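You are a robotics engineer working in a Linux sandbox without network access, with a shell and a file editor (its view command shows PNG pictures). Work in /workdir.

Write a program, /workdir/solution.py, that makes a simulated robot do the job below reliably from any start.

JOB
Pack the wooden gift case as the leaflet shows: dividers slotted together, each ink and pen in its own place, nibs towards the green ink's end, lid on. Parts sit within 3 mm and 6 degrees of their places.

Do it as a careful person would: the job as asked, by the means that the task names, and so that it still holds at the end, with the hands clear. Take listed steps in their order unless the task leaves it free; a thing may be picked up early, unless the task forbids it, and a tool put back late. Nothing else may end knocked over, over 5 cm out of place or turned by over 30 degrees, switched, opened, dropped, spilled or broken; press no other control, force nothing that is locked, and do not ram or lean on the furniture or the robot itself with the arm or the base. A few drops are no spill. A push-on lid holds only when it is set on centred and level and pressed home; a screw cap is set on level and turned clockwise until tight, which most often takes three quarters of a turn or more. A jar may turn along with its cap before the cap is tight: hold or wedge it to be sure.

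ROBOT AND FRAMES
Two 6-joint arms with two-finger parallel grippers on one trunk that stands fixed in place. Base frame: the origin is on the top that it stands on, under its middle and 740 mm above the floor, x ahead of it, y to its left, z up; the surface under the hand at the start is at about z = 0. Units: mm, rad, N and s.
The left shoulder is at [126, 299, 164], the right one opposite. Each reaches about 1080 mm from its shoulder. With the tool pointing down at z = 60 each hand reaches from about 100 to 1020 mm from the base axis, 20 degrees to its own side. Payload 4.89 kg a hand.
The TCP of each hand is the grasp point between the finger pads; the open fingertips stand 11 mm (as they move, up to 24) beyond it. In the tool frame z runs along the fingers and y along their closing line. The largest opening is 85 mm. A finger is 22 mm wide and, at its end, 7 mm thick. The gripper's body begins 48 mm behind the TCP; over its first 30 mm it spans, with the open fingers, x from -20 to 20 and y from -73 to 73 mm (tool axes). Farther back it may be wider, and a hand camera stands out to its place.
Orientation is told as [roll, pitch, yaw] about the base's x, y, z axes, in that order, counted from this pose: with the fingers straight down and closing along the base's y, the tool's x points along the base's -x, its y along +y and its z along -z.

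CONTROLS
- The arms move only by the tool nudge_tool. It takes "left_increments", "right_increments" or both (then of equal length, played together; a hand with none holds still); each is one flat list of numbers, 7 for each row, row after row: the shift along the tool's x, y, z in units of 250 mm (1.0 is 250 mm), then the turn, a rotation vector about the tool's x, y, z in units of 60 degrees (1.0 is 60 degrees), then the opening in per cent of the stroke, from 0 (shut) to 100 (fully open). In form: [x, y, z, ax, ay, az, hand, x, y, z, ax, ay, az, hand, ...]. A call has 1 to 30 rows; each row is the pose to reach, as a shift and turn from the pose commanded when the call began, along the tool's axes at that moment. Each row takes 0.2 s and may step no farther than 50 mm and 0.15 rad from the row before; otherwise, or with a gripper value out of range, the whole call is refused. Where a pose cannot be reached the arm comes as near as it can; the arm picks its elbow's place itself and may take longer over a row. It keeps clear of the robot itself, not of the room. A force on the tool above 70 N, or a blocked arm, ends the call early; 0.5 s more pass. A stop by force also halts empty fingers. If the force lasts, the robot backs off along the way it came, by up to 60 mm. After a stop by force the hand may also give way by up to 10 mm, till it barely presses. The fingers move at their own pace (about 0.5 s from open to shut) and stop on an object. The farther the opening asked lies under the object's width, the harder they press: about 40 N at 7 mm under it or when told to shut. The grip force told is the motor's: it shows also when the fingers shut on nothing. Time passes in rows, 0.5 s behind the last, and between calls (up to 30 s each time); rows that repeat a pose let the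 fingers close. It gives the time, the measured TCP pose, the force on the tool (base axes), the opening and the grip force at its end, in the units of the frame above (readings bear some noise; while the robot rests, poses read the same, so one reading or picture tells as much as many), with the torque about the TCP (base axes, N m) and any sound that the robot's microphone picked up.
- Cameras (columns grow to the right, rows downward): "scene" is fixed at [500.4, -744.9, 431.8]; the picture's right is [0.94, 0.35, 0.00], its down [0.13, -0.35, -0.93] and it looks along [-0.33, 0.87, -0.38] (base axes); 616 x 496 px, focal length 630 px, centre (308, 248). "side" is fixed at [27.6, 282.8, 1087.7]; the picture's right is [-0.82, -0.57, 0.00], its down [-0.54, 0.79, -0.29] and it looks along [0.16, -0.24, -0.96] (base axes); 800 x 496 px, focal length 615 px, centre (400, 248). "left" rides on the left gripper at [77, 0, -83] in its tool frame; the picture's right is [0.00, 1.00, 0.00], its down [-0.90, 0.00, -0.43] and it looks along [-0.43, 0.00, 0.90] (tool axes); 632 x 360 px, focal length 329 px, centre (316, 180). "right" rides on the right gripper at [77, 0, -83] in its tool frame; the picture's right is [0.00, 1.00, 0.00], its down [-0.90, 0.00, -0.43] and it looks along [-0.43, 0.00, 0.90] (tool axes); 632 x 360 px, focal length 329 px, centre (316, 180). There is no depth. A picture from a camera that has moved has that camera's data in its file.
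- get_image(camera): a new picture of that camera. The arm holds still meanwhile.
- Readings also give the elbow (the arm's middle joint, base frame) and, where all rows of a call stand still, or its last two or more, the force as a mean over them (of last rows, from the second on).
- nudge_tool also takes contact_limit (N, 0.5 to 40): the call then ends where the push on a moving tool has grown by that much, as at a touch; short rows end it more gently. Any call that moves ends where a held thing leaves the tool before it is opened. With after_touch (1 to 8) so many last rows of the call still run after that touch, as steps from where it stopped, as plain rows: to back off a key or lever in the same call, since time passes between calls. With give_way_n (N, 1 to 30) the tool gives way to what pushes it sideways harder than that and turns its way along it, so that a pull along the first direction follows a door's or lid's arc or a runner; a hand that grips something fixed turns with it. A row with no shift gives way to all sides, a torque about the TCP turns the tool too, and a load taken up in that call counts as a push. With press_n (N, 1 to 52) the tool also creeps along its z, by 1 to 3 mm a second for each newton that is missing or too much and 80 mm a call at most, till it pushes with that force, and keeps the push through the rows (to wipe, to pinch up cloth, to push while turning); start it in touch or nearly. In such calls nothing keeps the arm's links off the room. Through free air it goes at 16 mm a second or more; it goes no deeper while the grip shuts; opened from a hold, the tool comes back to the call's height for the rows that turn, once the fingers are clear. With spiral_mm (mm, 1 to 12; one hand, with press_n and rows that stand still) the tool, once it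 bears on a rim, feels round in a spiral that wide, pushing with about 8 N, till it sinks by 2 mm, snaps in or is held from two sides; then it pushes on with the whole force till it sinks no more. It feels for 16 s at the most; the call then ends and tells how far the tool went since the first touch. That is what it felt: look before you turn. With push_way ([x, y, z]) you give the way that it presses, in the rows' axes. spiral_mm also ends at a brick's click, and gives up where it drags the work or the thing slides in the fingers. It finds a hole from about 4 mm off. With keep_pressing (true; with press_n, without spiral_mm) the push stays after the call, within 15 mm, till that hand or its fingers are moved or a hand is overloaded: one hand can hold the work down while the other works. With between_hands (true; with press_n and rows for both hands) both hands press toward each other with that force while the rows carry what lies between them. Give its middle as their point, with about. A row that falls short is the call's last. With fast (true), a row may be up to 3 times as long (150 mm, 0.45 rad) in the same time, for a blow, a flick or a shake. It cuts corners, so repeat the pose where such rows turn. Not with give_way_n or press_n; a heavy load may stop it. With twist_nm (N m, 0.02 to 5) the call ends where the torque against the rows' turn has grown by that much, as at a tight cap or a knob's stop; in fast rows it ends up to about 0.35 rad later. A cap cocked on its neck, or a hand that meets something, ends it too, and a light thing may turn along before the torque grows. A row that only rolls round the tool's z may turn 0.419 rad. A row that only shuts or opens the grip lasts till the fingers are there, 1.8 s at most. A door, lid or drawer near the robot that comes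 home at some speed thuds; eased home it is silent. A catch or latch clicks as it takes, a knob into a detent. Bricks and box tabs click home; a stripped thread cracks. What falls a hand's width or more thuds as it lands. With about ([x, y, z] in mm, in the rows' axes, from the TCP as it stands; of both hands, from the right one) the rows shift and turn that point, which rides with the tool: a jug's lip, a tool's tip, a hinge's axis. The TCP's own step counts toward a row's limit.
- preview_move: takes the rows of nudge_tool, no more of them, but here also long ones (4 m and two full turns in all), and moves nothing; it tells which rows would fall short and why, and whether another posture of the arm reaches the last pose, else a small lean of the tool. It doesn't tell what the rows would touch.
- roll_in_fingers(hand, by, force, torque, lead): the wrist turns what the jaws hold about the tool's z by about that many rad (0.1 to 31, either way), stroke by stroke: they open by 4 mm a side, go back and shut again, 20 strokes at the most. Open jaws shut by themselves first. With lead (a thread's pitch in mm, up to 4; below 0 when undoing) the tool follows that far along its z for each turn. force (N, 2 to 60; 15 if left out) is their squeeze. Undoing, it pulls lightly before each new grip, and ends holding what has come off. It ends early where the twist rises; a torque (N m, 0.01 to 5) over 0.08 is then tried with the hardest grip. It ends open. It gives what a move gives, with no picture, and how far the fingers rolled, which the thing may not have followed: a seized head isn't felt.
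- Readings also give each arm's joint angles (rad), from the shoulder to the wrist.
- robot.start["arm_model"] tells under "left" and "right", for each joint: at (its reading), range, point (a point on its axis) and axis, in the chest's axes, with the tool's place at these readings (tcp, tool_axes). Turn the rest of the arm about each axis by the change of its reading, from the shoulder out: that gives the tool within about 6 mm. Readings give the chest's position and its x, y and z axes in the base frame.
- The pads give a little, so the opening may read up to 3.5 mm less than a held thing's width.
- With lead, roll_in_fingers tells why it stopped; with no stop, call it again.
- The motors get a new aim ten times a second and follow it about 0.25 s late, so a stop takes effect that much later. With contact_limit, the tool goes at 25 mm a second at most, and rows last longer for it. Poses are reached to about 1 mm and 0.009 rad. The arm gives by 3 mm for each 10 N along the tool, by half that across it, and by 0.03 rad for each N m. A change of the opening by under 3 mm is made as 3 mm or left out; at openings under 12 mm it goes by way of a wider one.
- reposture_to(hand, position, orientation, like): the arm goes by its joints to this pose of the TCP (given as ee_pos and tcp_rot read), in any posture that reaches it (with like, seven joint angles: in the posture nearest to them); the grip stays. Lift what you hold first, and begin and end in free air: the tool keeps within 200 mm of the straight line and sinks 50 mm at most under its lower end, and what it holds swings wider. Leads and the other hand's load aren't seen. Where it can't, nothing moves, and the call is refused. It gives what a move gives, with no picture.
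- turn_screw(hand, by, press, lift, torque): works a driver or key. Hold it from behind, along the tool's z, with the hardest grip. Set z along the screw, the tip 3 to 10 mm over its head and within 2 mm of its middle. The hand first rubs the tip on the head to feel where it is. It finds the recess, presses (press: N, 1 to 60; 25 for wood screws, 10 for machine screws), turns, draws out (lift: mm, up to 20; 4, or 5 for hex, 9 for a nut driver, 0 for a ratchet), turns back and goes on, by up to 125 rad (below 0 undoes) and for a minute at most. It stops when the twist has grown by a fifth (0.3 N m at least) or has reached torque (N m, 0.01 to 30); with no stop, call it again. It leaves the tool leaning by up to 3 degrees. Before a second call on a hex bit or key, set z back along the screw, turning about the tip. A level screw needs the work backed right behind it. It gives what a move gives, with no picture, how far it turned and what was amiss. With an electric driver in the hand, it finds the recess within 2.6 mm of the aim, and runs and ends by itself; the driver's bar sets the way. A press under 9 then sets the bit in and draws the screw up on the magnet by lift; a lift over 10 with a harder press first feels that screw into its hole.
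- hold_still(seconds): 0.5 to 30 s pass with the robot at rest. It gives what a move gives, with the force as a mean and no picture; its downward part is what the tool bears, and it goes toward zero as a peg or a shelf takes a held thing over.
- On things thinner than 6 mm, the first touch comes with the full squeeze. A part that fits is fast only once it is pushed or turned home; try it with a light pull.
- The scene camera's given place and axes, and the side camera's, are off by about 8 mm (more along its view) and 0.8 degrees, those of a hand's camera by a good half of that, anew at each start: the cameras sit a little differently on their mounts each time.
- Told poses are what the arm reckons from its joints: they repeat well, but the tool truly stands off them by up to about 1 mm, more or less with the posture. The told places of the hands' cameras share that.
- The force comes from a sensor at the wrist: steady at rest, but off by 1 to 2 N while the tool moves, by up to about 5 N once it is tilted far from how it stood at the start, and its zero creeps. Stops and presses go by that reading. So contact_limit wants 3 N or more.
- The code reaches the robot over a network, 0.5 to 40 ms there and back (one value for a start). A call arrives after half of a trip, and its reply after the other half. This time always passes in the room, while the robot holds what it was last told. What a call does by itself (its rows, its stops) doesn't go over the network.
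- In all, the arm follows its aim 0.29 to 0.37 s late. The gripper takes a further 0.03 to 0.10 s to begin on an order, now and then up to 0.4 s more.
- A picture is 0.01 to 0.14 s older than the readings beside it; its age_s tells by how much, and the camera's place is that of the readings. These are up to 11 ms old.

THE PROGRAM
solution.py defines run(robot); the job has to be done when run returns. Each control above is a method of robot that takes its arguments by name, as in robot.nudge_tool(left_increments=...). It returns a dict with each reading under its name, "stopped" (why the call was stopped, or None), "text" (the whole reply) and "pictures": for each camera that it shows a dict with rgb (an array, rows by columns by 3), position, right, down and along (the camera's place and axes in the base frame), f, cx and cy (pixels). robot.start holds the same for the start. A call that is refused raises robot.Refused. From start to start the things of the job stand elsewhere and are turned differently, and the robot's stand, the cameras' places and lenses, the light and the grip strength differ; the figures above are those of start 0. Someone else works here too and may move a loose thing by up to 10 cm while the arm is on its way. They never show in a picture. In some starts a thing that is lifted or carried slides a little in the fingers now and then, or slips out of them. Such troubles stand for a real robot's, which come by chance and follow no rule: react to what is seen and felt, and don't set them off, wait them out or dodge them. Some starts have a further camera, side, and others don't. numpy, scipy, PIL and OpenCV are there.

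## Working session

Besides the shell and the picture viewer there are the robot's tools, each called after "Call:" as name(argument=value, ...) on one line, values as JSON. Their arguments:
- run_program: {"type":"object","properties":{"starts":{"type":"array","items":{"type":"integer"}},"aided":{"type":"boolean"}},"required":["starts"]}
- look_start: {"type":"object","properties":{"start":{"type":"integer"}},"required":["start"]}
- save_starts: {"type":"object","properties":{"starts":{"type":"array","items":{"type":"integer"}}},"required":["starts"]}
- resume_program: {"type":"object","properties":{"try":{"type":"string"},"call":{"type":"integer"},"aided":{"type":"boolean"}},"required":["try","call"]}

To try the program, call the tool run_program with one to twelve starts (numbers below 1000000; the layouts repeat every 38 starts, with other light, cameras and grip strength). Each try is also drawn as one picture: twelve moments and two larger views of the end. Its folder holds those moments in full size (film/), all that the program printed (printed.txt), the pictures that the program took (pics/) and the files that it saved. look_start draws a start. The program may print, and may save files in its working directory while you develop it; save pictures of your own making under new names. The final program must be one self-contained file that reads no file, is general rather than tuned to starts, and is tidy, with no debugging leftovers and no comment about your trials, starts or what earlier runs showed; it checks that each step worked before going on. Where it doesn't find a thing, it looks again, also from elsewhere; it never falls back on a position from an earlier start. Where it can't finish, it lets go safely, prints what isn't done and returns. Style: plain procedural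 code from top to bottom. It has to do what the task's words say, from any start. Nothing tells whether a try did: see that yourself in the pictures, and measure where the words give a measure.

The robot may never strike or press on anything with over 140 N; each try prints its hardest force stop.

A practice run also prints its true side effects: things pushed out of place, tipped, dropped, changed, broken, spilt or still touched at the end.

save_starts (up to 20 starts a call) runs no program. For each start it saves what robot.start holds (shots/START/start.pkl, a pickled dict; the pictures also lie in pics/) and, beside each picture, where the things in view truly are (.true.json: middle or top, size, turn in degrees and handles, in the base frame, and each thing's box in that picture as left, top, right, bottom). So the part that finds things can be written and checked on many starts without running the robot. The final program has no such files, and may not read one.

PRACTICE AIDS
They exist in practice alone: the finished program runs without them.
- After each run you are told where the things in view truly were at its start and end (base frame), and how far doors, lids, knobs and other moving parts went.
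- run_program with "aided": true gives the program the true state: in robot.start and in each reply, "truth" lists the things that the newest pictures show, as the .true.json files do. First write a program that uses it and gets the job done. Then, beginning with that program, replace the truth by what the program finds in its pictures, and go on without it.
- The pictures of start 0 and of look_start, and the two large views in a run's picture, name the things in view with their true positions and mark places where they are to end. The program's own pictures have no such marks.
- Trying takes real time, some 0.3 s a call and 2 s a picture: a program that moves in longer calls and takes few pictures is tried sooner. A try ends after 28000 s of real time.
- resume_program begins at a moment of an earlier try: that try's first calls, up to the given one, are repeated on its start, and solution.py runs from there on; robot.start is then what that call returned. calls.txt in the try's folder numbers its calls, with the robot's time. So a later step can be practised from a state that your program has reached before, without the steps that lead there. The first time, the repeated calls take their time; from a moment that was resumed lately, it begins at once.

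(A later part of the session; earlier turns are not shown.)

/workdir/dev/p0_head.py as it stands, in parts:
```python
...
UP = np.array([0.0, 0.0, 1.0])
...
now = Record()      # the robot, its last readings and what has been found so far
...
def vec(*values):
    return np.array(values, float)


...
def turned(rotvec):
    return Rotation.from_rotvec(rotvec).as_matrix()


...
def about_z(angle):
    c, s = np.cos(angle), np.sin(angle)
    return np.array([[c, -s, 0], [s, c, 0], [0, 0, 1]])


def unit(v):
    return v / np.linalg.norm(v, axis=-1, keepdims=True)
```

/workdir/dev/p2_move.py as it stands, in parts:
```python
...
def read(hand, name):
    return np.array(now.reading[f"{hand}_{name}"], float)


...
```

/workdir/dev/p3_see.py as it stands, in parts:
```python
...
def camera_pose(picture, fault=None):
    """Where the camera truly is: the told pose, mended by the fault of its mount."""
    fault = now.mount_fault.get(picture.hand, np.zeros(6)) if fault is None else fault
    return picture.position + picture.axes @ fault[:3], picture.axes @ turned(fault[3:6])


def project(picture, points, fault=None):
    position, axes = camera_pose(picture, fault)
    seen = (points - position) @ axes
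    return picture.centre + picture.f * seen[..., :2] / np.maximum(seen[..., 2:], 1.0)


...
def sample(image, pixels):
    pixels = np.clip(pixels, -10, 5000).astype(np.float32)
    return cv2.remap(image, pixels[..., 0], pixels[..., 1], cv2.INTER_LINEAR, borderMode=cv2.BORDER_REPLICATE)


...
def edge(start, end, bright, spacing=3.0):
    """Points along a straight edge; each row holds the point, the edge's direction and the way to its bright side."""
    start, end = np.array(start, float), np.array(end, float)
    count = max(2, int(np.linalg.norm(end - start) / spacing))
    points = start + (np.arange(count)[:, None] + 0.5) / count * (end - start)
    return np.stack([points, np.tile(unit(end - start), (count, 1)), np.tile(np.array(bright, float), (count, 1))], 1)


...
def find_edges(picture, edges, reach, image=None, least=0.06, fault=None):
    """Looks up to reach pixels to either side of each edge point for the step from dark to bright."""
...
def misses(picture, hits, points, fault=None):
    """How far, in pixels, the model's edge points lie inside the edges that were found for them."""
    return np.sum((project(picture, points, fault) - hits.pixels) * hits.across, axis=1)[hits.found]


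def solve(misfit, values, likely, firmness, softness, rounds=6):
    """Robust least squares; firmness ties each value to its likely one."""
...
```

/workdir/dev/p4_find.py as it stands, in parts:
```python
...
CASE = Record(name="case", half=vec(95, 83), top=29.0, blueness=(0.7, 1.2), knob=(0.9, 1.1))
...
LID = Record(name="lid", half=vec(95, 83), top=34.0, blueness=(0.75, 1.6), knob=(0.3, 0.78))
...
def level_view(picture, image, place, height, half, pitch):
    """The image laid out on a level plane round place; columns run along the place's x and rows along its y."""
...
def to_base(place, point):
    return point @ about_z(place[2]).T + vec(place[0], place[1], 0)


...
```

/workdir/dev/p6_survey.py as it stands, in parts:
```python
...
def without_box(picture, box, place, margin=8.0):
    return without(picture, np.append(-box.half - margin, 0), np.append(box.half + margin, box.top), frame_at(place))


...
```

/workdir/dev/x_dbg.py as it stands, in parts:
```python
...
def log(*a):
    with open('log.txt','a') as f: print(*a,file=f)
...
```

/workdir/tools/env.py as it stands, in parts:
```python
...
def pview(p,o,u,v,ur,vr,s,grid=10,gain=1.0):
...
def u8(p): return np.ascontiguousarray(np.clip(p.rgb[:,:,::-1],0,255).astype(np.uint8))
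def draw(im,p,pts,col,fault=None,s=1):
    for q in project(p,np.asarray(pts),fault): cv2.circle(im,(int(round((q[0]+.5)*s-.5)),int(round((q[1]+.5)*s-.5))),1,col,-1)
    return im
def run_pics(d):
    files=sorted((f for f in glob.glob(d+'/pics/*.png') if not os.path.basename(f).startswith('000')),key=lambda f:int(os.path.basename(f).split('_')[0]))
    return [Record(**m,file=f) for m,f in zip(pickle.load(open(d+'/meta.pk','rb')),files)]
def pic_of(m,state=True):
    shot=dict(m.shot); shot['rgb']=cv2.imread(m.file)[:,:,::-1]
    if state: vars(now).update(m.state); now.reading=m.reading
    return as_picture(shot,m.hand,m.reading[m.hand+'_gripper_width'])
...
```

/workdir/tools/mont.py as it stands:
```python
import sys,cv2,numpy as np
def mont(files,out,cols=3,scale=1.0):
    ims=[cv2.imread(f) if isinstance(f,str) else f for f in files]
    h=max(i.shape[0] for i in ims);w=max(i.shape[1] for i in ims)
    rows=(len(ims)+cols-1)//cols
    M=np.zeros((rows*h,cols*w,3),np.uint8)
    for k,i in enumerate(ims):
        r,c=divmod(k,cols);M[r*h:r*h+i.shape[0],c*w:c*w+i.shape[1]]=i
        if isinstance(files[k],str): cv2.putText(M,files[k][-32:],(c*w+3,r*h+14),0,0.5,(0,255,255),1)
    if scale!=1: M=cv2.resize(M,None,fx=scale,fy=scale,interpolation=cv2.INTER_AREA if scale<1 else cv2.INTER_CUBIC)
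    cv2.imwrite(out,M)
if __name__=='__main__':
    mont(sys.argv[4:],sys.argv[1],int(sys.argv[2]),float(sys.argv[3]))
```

View /tmp/m.png

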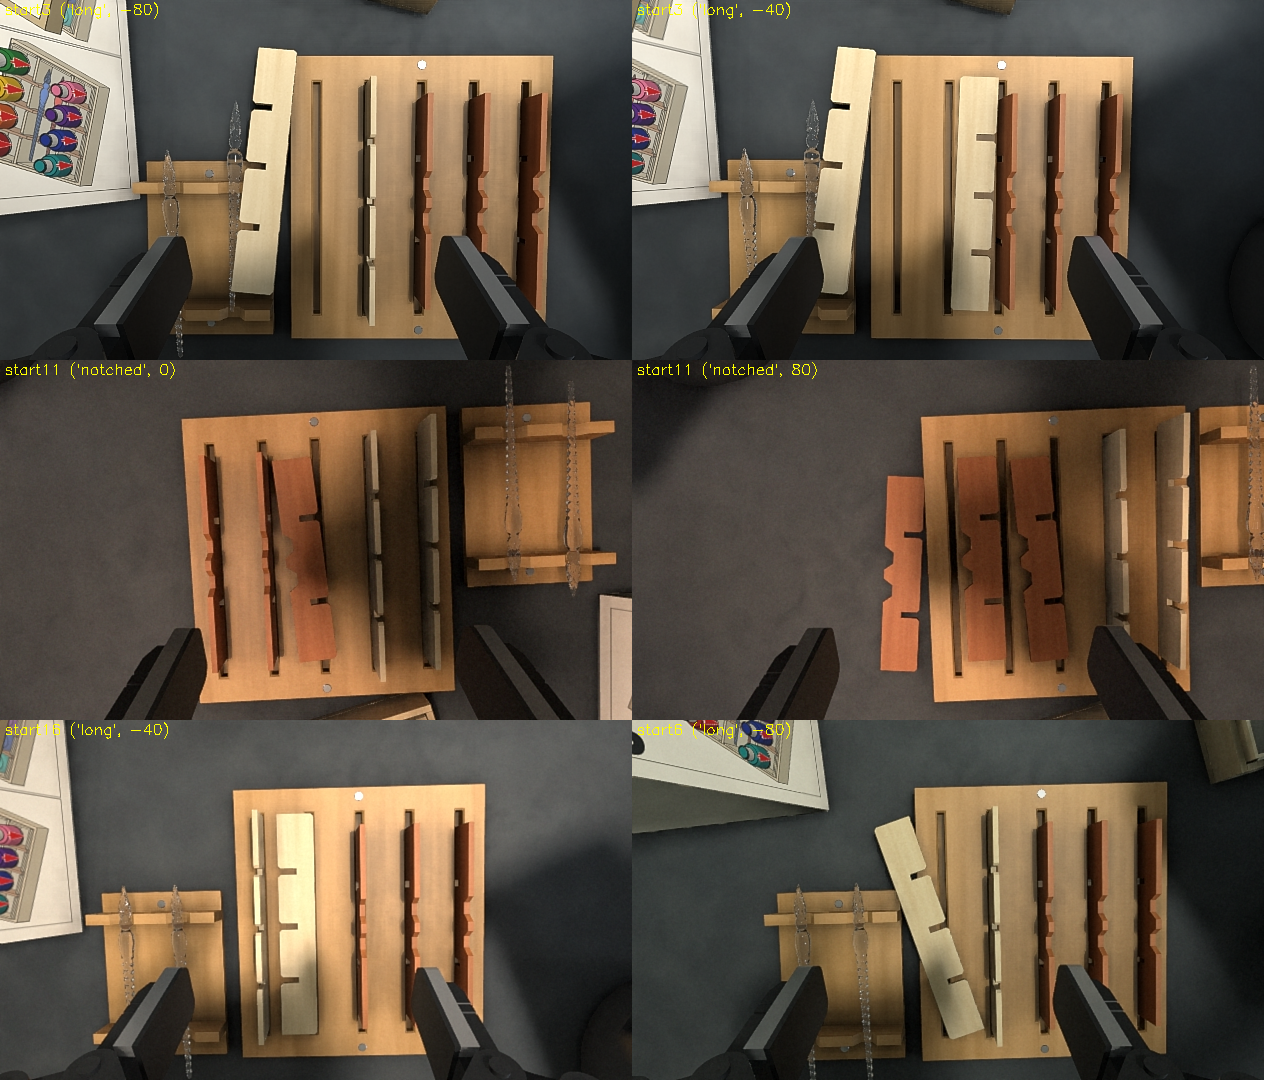

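```bash
cd /workdir
cat > dev/p4z_fallen.py <<'E'


DIVIDER_HEIGHT = 29.0
DIVIDERS = {"long": Record(half=89.5, cuts=[(x, -7) for x in (-44, 0, 44)], liner=76),
            "notched": Record(half=77.5, cuts=[(x, -22) for x in (-32, 32)], liner=88)}


def lying_frame(middle, yaw, depth):
    """The frame of a thing that lies on its side with its x along yaw and its middle so far below its top."""
    axes = about_z(yaw) @ turned([-np.pi / 2, 0, 0])
    return middle + depth * axes[:, 2], axes


def best_match(picture, image, target, height, reach, marks_of, turns):
    """The highest mark, and its place, over level views of the image round target that are turned in these ways."""
    best, pitch = (-np.inf, None), 1.5
    for turn in turns:
        place = vec(target[0], target[1], turn)
        view, seen = (level_view(picture, layer, place, height, (reach, reach), pitch)
                      for layer in (image, picture.free.astype(np.float32)))

        def patch(x, y, length, width):
            size, shift = (int(length / pitch) | 1, int(width / pitch) | 1), (-round(y / pitch), -round(x / pitch))
            share = cv2.blur(seen, size, borderType=cv2.BORDER_CONSTANT)[..., None]
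            mean = cv2.blur(view * seen[..., None], size, borderType=cv2.BORDER_CONSTANT) / np.maximum(share, 0.01)
            return np.roll(np.where(share > 0.5, mean, np.nan), shift, (0, 1))

        marks = np.nan_to_num(marks_of(patch), nan=-9)
        row, column = np.unravel_index(np.argmax(marks), marks.shape)
        if marks[row, column] > best[0]:
            shift = (vec(column, row) - len(marks) // 2) * pitch
            best = marks[row, column], np.append(to_base(place, np.append(shift, 0))[:2], turn)
    return best


def wood_image(picture, kind):
    """An image in which this kind of divider is brighter than both the rack and the table."""
    red, green, blue = np.moveaxis(cv2.GaussianBlur(picture.rgb, (0, 0), 0.7) + 12, 2, 0)
    return green * blue / red if kind == "long" else 100 * (red / green) ** 2.5


def divider_outline(picture, half, frame):
    """The edges that a lying divider shows against what is round it, in its own frame."""
    eye = (camera_pose(picture)[0] - frame[0]) @ frame[1]
    rim = [vec(-half, 0, 0), vec(half, 0, 0), vec(half, 0, -DIVIDER_HEIGHT), vec(-half, 0, -DIVIDER_HEIGHT)]
    edges = []
    for start, end in zip(rim, rim[1:] + rim[:1]):
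        along = unit(end - start)
        inward = np.cross([0, 1, 0], along)
        face = vec(0, 2, 0) * np.sign(eye[1]) * np.sign((eye - start) @ inward)
        edges.append(edge(start + face + 3 * along, end + face - 3 * along, inward, 1 + 2 * abs(along[0])))
    return np.vstack(edges)


def fit_divider(pictures, kind, frame):
    """Fits a lying divider's outline in pictures from several sides. Gives the share that agrees and its frame."""
    def moved(values):
        return frame[0] + values[:3], frame[1] @ turned(values[3:])

    values, images = np.zeros(6), [wood_image(picture, kind) for picture in pictures]
    for reach in (9, 6, 4, 2, 2):
        position, axes = moved(values)
        outlines = [divider_outline(picture, DIVIDERS[kind].half, (position, axes)) for picture in pictures]
        hits = [find_edges(picture, outline @ axes.T + [position, 0 * UP, 0 * UP], reach, image, 0.04)
                for picture, outline, image in zip(pictures, outlines, images)]

        def misfit(tried):
            position, axes = moved(tried)
            return np.concatenate([misses(picture, hit, outline[:, 0] @ axes.T + position)
                                   for picture, hit, outline in zip(pictures, hits, outlines)])

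        values = solve(misfit, values, np.zeros(6), vec(0.02, 0.02, 0.05, 8, 2, 5), max(0.6, reach / 4))
    return (np.abs(misfit(values)) < 1.2).sum() / max(sum(hit.visible.sum() for hit in hits), 100), moved(values)


def guess_divider(picture, kind, target, height):
    """The mark and place of the strip that looks most like a divider lying at this height."""
    half = DIVIDERS[kind].half

    def marks_of(patch):
        steps = [patch(x, 10 * side, half, 6) - patch(x, 19 * side, half, 6) for x in (-half / 2, half / 2) for side in (-1, 1)]
        steps += [patch(side * (half - 6), 0, 8, 22) - patch(side * (half + 6), 0, 8, 22) for side in (-1, 1)]
        return np.mean([np.nan_to_num(step[..., 0]).clip(-0.3, 0.3) for step in steps], axis=0)

    return best_match(picture, np.log(wood_image(picture, kind)).repeat(2).reshape(picture.free.shape + (2,)), target,
                      height, 230, marks_of, np.radians(np.arange(0, 180, 3)))


def find_divider(pictures, kind, target):
    """The frame of a divider that lies on its side near target, or None."""
    fits = []
    for height in (4, 16, 30):
        mark, place = guess_divider(pictures[0], kind, target, height)
        if mark > 0.08:
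            fits.append(fit_divider(pictures, kind, lying_frame(np.append(place[:2], height - 2), place[2], DIVIDER_HEIGHT / 2)))
    share, frame = max(fits, key=lambda fit: fit[0], default=(0, None))
    say("lying", share)
    if share < 0.5:
        return None
    flipped = frame[0] - DIVIDER_HEIGHT * frame[1][:, 2], frame[1] * [1, -1, -1]
    cuts = np.array([[x + across, 0, z + up] for x, z in DIVIDERS[kind].cuts for across in (-1, 0, 1) for up in (-4, 0, 4)])

    def brightness_in_cuts(way):
        return sum(np.log(sample(picture.grey, project(picture, cuts @ way[1].T + way[0])[None]) + 12).mean() for picture in pictures)

    return min((frame, flipped), key=brightness_in_cuts)
E
sed -i 's/^SHELF, DIVIDER_HEIGHT = .*/SHELF = 34.5            # the top of the dividers in the case/' dev/p7_task.py
cat >> tools/env.py <<'E'
def say(*a): pass
def drops(kind,runs):
    for d in runs:
        M=[m for m in run_pics(d) if m.tag.startswith('dropped '+kind)]
        for t in dict.fromkeys(m.tag for m in M): yield d,t,[m for m in M if m.tag==t]
DROPRUNS=sorted(glob.glob('/workdir/runs/01[78]_*'))
E
cat > /tmp/a.py <<'E'
exec(open('tools/env.py').read())
from multiprocessing import Pool
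import time
def one(a):
    d,t,M=a; kind='long' if 'long' in t else 'notched'; pics=[pic_of(m) for m in M]; t0=time.time()
    pics=[without_box(p,LID,now.lid) for p in pics]
    if kind=='long': pics=[without_box(p,CASE,now.case) for p in pics]
    S=[]; globals()['say']=lambda *a:S.append(round(a[1],2))
    f=find_divider(pics,kind,now.lost_at)
    T=[k for k in M[0].truth if k['name'].startswith(kind) and k['tilt']>10]
    if f is None: return d[-7:],kind,S,None,[(k['centre'],k['tilt']) for k in T]
    c=f[0]-14.5*f[1][:,2]; k=min(T,key=lambda k:np.linalg.norm(k['centre']-c),default=None)
    im=u8(pics[0]); draw(im,pics[0],np.array([[x,0,0] for x in range(-70,70,3)])@f[1].T+f[0],(0,0,255)); q=project(pics[0],c).astype(int).clip(130,[500,230]); cv2.imwrite(f'/tmp/dv_{d[-2:]}{t[-4:-1]}.png',im[q[1]-130:q[1]+130,q[0]-70:q[0]+70])
    return d[-7:],kind,S,None if k is None else ((c-k['centre']).round(1).tolist(),k['tilt'],round(np.degrees(np.arccos(f[1][2,2]))),round(np.degrees(np.arcsin(f[1][2,0])),1)),round(time.time()-t0,1)
for r in Pool(2).map(one,list(drops('set_div',DROPRUNS))): print(*r)
ims=[cv2.resize(cv2.imread(f),(140,260)) for f in sorted(glob.glob('/tmp/dv_*.png'))][:9]
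B=[]
for d,t,M in drops('set_ink',DROPRUNS):
    ink=t.split("'")[1]; k=[k for k in M[0].truth if ink+' ink' in k['name']]
    if k and k[0]['tilt']>45: p=pic_of(M[0]); B.append(pview(p,k[0]['centre'],(1,0,0),(0,1,0),(-45,45),(-45,45),2,grid=0))
cv2.imwrite('/tmp/m.png',np.vstack([cv2.resize(np.hstack(ims),(1260,260)),cv2.resize(np.hstack(B[:7]),(1260,180))]))
E
rm -f /tmp/dv_*; python3 /tmp/a.py
```

```text
_start3 long [np.float64(0.94)] ([0.9, 1.3, 0.5], 91, 91, np.float64(8.2)) 4.7
_start3 long [np.float64(0.8)] ([0.3, 1.0, 0.9], 90, 97, np.float64(-0.3)) 4.9
_start3 notched [np.float64(0.46)] None [([282.0, 350.0, 19.0], 15), ([288.0, 355.0, 25.0], 145)]
_start3 notched [np.float64(0.51)] ([-50.2, 25.9, -13.0], 179, 115, np.float64(1.8)) 4.7
start11 long [np.float64(0.47)] None []
start11 long [np.float64(0.57)] None 4.8
start11 notched [np.float64(0.72)] ([0.4, -0.1, 0.1], 90, 91, np.float64(0.6)) 4.8
start11 notched [np.float64(0.8)] ([1.1, -0.5, 0.3], 90, 90, np.float64(0.9)) 4.7
start11 notched [np.float64(0.7)] ([0.3, 0.2, 2.6], 90, 93, np.float64(-0.3)) 4.6
start15 long [np.float64(0.39)] None []
start15 long [np.float64(0.66)] None 4.7
start15 notched [np.float64(0.52)] None 4.7
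start15 notched [np.float64(0.72)] ([-0.5, 0.8, -0.4], 90, 95, np.float64(0.5)) 4.8
start16 long [np.float64(0.31)] None []
start16 long [np.float64(0.84)] ([0.8, -1.0, 1.2], 90, 97, np.float64(-0.2)) 4.9
start16 notched [np.float64(0.55)] None 4.8
start16 notched [np.float64(0.69)] None 4.8
start16 notched [np.float64(0.82)] ([-0.2, -0.7, 0.9], 90, 89, np.float64(-0.6)) 4.9
start17 long [np.float64(0.88)] ([0.4, 0.2, 2.6], 90, 82, np.float64(-0.3)) 4.8
start17 notched [np.float64(0.5)] None []
_start6 long [np.float64(0.86)] ([-0.2, 0.1, 0.4], 90, 93, np.float64(0.0)) 5.1
_start6 long [np.float64(0.95)] ([0.2, 0.4, 0.7], 90, 83, np.float64(0.1)) 4.8
_start6 notched [np.float64(0.78)] ([0.8, -0.3, -0.1], 90, 94, np.float64(1.0)) 4.7
```

View /tmp/m.png

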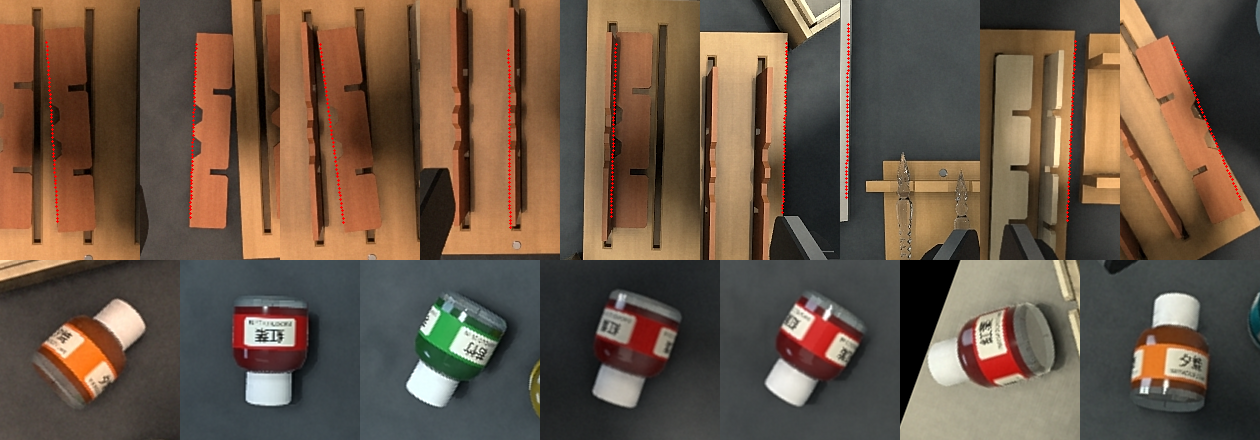

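```bash
cd /workdir && cat build.sh && wc -l dev/*.py && cat dev/p0_head.py dev/p1_arm.py dev/p2_move.py
```

```text
#!/bin/sh
cat dev/p[0-9]*.py dev/x_dbg.py dev/${1:-x_t3}.py > solution.py && python3 -m py_compile solution.py
    41 dev/base0.py
    48 dev/p0_head.py
    98 dev/p1_arm.py
   179 dev/p2_move.py
   115 dev/p3_see.py
   258 dev/p4_find.py
   106 dev/p4z_fallen.py
   123 dev/p5_plan.py
   155 dev/p6_survey.py
   266 dev/p7_task.py
  1165 dev/solution_v1.py
    30 dev/x_d.py
    50 dev/x_dbg.py
    15 dev/x_f.py
    16 dev/x_r.py
    28 dev/x_t1.py
    19 dev/x_t2.py
    22 dev/x_t3.py
  2734 total
"""Packs the ink gift case: dividers, pens, inks and lid, in the leaflet's order."""
import re
from types import SimpleNamespace as Record

import cv2
import numpy as np
from scipy.ndimage import median_filter
from scipy.spatial.distance import cdist
from scipy.spatial.transform import Rotation

UP = np.array([0.0, 0.0, 1.0])
CIRCLE = np.array([[np.cos(a), np.sin(a), 0] for a in np.arange(24) * np.pi / 12])
HANDS = ("left", "right")
now = Record()      # the robot, its last readings and what has been found so far


class Trouble(Exception):
    """A step did not work out."""


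class Slipped(Trouble):
    """What the hand held has fallen."""


def vec(*values):
    return np.array(values, float)


def wrap(angle, period=2 * np.pi):
    return (angle + period / 2) % period - period / 2


def turned(rotvec):
    return Rotation.from_rotvec(rotvec).as_matrix()


def turn_between(first, second):
    return Rotation.from_matrix(first.T @ second).as_rotvec()


def about_z(angle):
    c, s = np.cos(angle), np.sin(angle)
    return np.array([[c, -s, 0], [s, c, 0], [0, 0, 1]])


def unit(v):
    return v / np.linalg.norm(v, axis=-1, keepdims=True)


# ---------------------------------------------------------------- the arms' geometry

FINGERS_DOWN = np.diag([-1.0, 1.0, -1.0])
SIDE = {"left": 1, "right": -1}
ARM_BASE = {"left": vec(60, 420, 164), "right": vec(60, -420, 164)}
UPPER_ARM, FOREARM, WRIST_OFFSET, WRIST_LINK, HAND_LENGTH = 425.0, 392.0, 134.0, 100.0, 242.0
JOINT_RANGE = np.array([[-2.96, 2.96], [-1.65, 1.95], [0.3, 2.86], [-1.15, 4.76], [0.35, 2.79], [-3.05, 3.05]])
CAMERA_AT = vec(77, 0, -83)
CAMERA_AXES = np.array([[0, -0.9018, -0.4322], [1, 0, 0], [0, -0.4322, 0.9018]])
TIP_REACH = 24.0        # how far the nearly shut fingertips stand beyond the TCP
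LOW_THINGS = 58.0       # nothing that is handled here stands higher


def tool_axes(yaw, lean=0.0, sway=0.0):
    """Fingers down, turned by yaw. A positive lean lifts the camera's side; sway tips along the closing line."""
    return about_z(yaw) @ turned([sway, 0, 0]) @ turned([0, lean, 0]) @ FINGERS_DOWN


def tool_angles(axes):
    """Yaw, lean and sway of these axes."""
    return Rotation.from_matrix(axes @ FINGERS_DOWN).as_euler("ZXY")[[0, 2, 1]]


def balls(start, end, radius, count):
    share = np.linspace(0, 1, count)[:, None]
    return np.hstack([start + share * (np.asarray(end) - start), np.full((count, 1), float(radius))])


def moved_balls(some, frame):
    return np.hstack([frame[0] + some[:, :3] @ frame[1].T, some[:, 3:]])


NOTHING = np.array([[0, 0, -5000.0, 0]])
POLE = np.vstack([balls(vec(-5, 0, 0), vec(-5, 0, 30), 58, 2), balls(vec(-95, 0, 108), vec(50, 0, 108), 36, 7),
                  balls(vec(-8, 0, 120), vec(-165, 0, 900), 22, 27)])
HAND_BALLS = np.vstack([balls(vec(0, -48, -62), vec(0, 48, -62), 24, 4), balls(vec(0, 0, -120), vec(0, 0, -260), 40, 6),
                        balls(vec(45, 0, -112), vec(82, 0, -95), 19, 3)])


def arm_shape(hand, position, axes):
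    """Joint angles and covering balls of the arm with its tool at this pose; None if out of reach."""
    side, base = SIDE[hand], ARM_BASE[hand]
    wrist = position - HAND_LENGTH * axes[:, 2]
    radius = np.hypot(*(wrist - base)[:2])
    if radius < WRIST_OFFSET + 15:
        return None
    heading = np.arctan2(*(wrist - base)[1::-1]) + side * np.arcsin(WRIST_OFFSET / radius)
    ahead, inward = vec(np.cos(heading), np.sin(heading), 0), side * vec(np.sin(heading), -np.cos(heading), 0)
    link = side * unit(np.cross(inward, axes[:, 2]))
    knuckle = wrist - WRIST_LINK * link
    out, high = (knuckle - base) @ ahead, (knuckle - base)[2]
    bend = (out ** 2 + high ** 2 - UPPER_ARM ** 2 - FOREARM ** 2) / (2 * UPPER_ARM * FOREARM)
    if abs(bend) >= 1:
        return None
    bend = np.arccos(bend)
    lift = np.arctan2(out, high) - np.arctan2(FOREARM * np.sin(bend), UPPER_ARM + FOREARM * np.cos(bend))
    joints = vec(-side * heading, lift, bend, lift + bend + np.arctan2(link[2], link @ ahead),
                 np.arccos(-inward @ axes[:, 2]), side * np.arctan2(link @ -axes[:, 1], link @ -axes[:, 0]))
    elbow = base + UPPER_ARM * (np.sin(lift) * ahead + np.cos(lift) * UP)
    return Record(joints=joints, heading=heading, gripper=moved_balls(HAND_BALLS, (position, axes)),
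                  forearm=balls(elbow + 7 * inward, knuckle - 127 * inward, 40, 14),
                  foot=balls(base - 150 * UP, base + 20 * UP, 63, 6),
                  upper=np.vstack([balls(base + 40 * inward, base + 155 * inward, 61, 4),
                                   balls(base + 138 * inward, elbow + 138 * inward, 52, 13)]),
                  elbow=balls(elbow + 25 * inward, elbow + 145 * inward, 58, 4),
                  wrist=np.vstack([balls(knuckle - 145 * inward, knuckle, 42, 6),
                                   balls(knuckle - 20 * link, wrist, 42, 5)]))


def gap(first, second):
    return (cdist(first[:, :3], second[:, :3]) - first[:, 3:] - second[:, 3]).min()


def all_balls(shape):
    return np.vstack([shape.foot, shape.upper, shape.elbow, shape.forearm, shape.wrist, shape.gripper])


def rooms(hand, position, axes, other_arm=None):
    """The room, in mm, that the arm and its load have at this pose: to itself, its joints' ends and what stands around."""
    shape = arm_shape(hand, position, axes)
    if shape is None:
        return np.full(11, -200.0)
    far, near, whole = np.vstack([shape.wrist, shape.gripper]), np.vstack([shape.foot, shape.upper]), all_balls(shape)
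    tips = balls(position - 30 * axes[:, 1], position + 30 * axes[:, 1], 16, 3)
    other_arm = NOTHING if other_arm is None else other_arm
    load = -NOTHING if now.load[hand] is None else moved_balls(now.load[hand], (position, axes))
    return vec(300 * min((shape.joints - JOINT_RANGE[:, 0]).min(), (JOINT_RANGE[:, 1] - shape.joints).min()),
               gap(np.vstack([far, shape.forearm[7:]]), near) - 26, gap(shape.gripper, shape.forearm) - 22,
               gap(whole, POLE) - 5, gap(shape.upper, POLE) - 22, (far[:, 2] - far[:, 3]).min() - now.low_things + 10,
               (now.bounds - whole[:, :2] - whole[:, 3:]).min(), gap(whole, other_arm) - 55,
               gap(np.vstack([far, shape.forearm, tips]), now.tall_things),
               min([200] + [400 * np.linalg.norm(shape.joints - joints) - 70 for joints in now.refused[hand]]),
               gap(load, np.vstack([near, POLE, other_arm, now.tall_things])))


def clearance(hand, position, axes, other_arm=None):
    return rooms(hand, position, axes, other_arm).min()

# ---------------------------------------------------------------- moving

DETOURS = sorted((vec(bulge, swing, rise + 120 * abs(lean), yaw, lean, 0) for bulge in (0, 50, -50, 120, -120, 220)
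                  for swing in (0, 0.3, -0.3) for rise in (0, 60, 170) for yaw in (0, 0.5, -0.5) for lean in (0, 0.3, -0.3)),
                 key=lambda detour: np.linalg.norm(detour * [1, 400, 1.3, 200, 400, 0]))[:260]


def read(hand, name):
    return np.array(now.reading[f"{hand}_{name}"], float)


def tool_pose(hand):
    return read(hand, "ee_pos"), Rotation.from_euler("xyz", read(hand, "tcp_rot")).as_matrix() @ FINGERS_DOWN


def other_hand(hand):
    return HANDS[1 - HANDS.index(hand)]


def idle_balls(hand):
    """Balls round the arm that is not this hand's."""
    other = other_hand(hand)
    return all_balls(arm_shape(other, *tool_pose(other)))


def as_rows(origin, poses, opening):
    rows, turn = [], np.zeros(3)
    for position, axes in poses:
        short_way = turn_between(origin[1], axes)
        long_way = short_way * (1 - 2 * np.pi / (np.linalg.norm(short_way) + 1e-9))
        turn = long_way if np.linalg.norm(turn) > 2 and turn @ short_way < 0 else short_way
        rows += [*(origin[1].T @ (position - origin[0]) / 250), *(turn / (np.pi / 3)), np.clip(opening / 0.85, 0, 100)]
    return [float(value) for value in rows]


def nearest_on(path, reached):
    """The pose along a path that lies nearest to the reached one."""
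    poses = [pose for first, second in zip(path, path[1:]) for pose in line(first, second, 0.2)]
    return min(poses, key=lambda pose: np.linalg.norm(pose[0] - reached[0]))


def play(hand, poses, **options):
    """Runs the hand through these poses, a row each, and tells why it was stopped, if it was."""
    for first in range(0, len(poses), 22):
        path = [now.aim[hand]] + poses[first:first + 22]
        rows = as_rows(path[0], path[1:], now.opening[hand])
        now.reading = now.robot.nudge_tool(**{hand + "_increments": rows}, **options)
        stopped = now.reading["stopped"] or ("out of reach" if "out of reach" in now.reading["text"] else None)
        now.aim[hand] = path[-1]
        if stopped == "out of reach":
            now.refused[hand].append(arm_shape(hand, *tool_pose(hand)).joints)
        if stopped:
            now.aim[hand] = nearest_on(path, tool_pose(hand)) if "as was asked" in stopped else tool_pose(hand)
        if now.load[hand] is not None and read(hand, "gripper_width") < 1:
            now.load[hand], now.lost_at = None, tool_pose(hand)[0]
            raise Slipped("it slipped out of the fingers")
        if stopped:
            return stopped
    return None


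def mend_aim(hand):
    """The arm stops up to half a step of its drives off its aim; any more than that is a fault of the reckoning."""
    (position, axes), reached = now.aim[hand], tool_pose(hand)
    shift, turn = reached[0] - position, turn_between(axes, reached[1])
    now.aim[hand] = position + shift - 0.85 * shift.clip(-0.6, 0.6), axes @ turned(turn - 0.85 * turn.clip(-0.005, 0.005))


def line(start, goal, step=40.0):
    turn = turn_between(start[1], goal[1])
    count = int(max(np.linalg.norm(goal[0] - start[0]) / step, np.linalg.norm(turn) / 0.12)) + 1
    return [(start[0] + (goal[0] - start[0]) * k / count, start[1] @ turned(turn * k / count))
            for k in range(1, count + 1)]


def glide(hand, poses):
    """A move through free air that ends at rest."""
    stopped = play(hand, poses + poses[-1:] * 2)
    if stopped:
        raise Trouble(f"the {hand} arm was stopped on its way ({stopped})")
    mend_aim(hand)


def go(hand, position, axes=None, step=40.0):
    start = now.aim[hand]
    glide(hand, line(start, (position, start[1] if axes is None else axes), step))


def set_jaws(hand, opening):
    now.opening[hand] = opening
    play(hand, [now.aim[hand]] * 3)
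    return float(read(hand, "gripper_width"))


def feel_way(hand, waypoints, step, limit):
    """Moves through the waypoints until the push has grown by limit. Tells how far above the last one it ended."""
    poses = [pose for start, goal in zip([now.aim[hand]] + waypoints, waypoints) for pose in line(start, goal, step)]
    play(hand, poses + poses[-1:], contact_limit=limit)
    return tool_pose(hand)[0][2] - waypoints[-1][0][2]


def raised(pose, height):
    return pose[0] + height * UP, pose[1]


def round_the_base(hand, position, axes):
    """A pose as the wrist's distance and bearing from the arm's base, height, unwrapped yaw, lean and sway."""
    shape = arm_shape(hand, position, axes)
    wrist = position - HAND_LENGTH * axes[:, 2] - ARM_BASE[hand]
    yaw, lean, sway = tool_angles(axes)
    near = shape.heading + SIDE[hand] * shape.joints[5]
    return vec(np.hypot(*wrist[:2]), np.arctan2(wrist[1], wrist[0]), position[2], near + wrap(yaw - near), lean, sway)


def arc(hand, first, last, detour, count):
    """Poses that swing round the arm's base, with a detour that is widest near the middle."""
    poses = []
    for share in np.arange(1, count + 1) / count:
        radius, bearing, height, *angles = first + share * (last - first) + np.sin(np.pi * share) * detour
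        axes = tool_axes(*angles)
        position = ARM_BASE[hand] + radius * vec(np.cos(bearing), np.sin(bearing), 0) + HAND_LENGTH * axes[:, 2]
        poses.append((vec(position[0], position[1], height), axes))
    return poses


def reachable(hand, poses):
    """Asks the robot whether it can pass through these poses, and remembers the first one that it cannot."""
    poses = poses[::-(len(poses) // 30 + 1)][::-1]
    rows = as_rows(now.aim[hand], poses, now.opening[hand])
    short = re.search(r"row (\d+):", now.robot.preview_move(**{hand + "_increments": rows})["text"])
    if short:
        now.refused[hand].append(arm_shape(hand, *poses[int(short.group(1)) - 1]).joints)
    return not short


def route(hand, goal, idle):
    """Rows of a free way to a raised pose, or None."""
    start = now.aim[hand]
    first, last = round_the_base(hand, *start), round_the_base(hand, *goal)
    at_start, at_goal = rooms(hand, *start, idle), rooms(hand, *goal, idle)
    for detour in DETOURS:
        wanted = np.minimum(10.0, np.minimum(at_start, at_goal) - 2)
        if np.any(at_goal[:-1] < np.minimum(at_start[:-1], 0) - 8):
            break
        if all(np.all(rooms(hand, *pose, idle) >= wanted) for pose in arc(hand, first, last, detour, 20)):
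            count, worst = 0, 2
            while worst > 1:
                count = int(count * worst) + 1
                poses = [start] + arc(hand, first, last, detour, count)
                worst = max(max(np.linalg.norm(b[0] - a[0]) / 44, np.linalg.norm(turn_between(a[1], b[1])) / 0.135)
                            for a, b in zip(poses, poses[1:]))
            if reachable(hand, poses[1:]):
                return poses[1:]
            at_goal = rooms(hand, *goal, idle)
    return None


def try_travel(hand, position, axes):
    poses = None if arm_shape(hand, position, axes) is None else route(hand, (position, axes), idle_balls(hand))
    if poses is not None:
        now.parked[hand] = None
        glide(hand, poses)
    return poses is not None


def travel(hand, position, axes):
    if not try_travel(hand, position, axes):
        raise Trouble(f"no free way for the {hand} arm")


def begin(robot):
    now.robot, now.reading, now.tall_things, now.mount_fault = robot, robot.start, NOTHING, {}
    now.load, now.low_things = dict.fromkeys(HANDS), LOW_THINGS
    now.bounds, now.busy, now.parked = vec(900, 1100), "left", dict.fromkeys(HANDS)
    now.refused = {hand: [] for hand in HANDS}
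    now.aim = {hand: tool_pose(hand) for hand in HANDS}
    now.opening = {hand: 85.0 for hand in HANDS}
```

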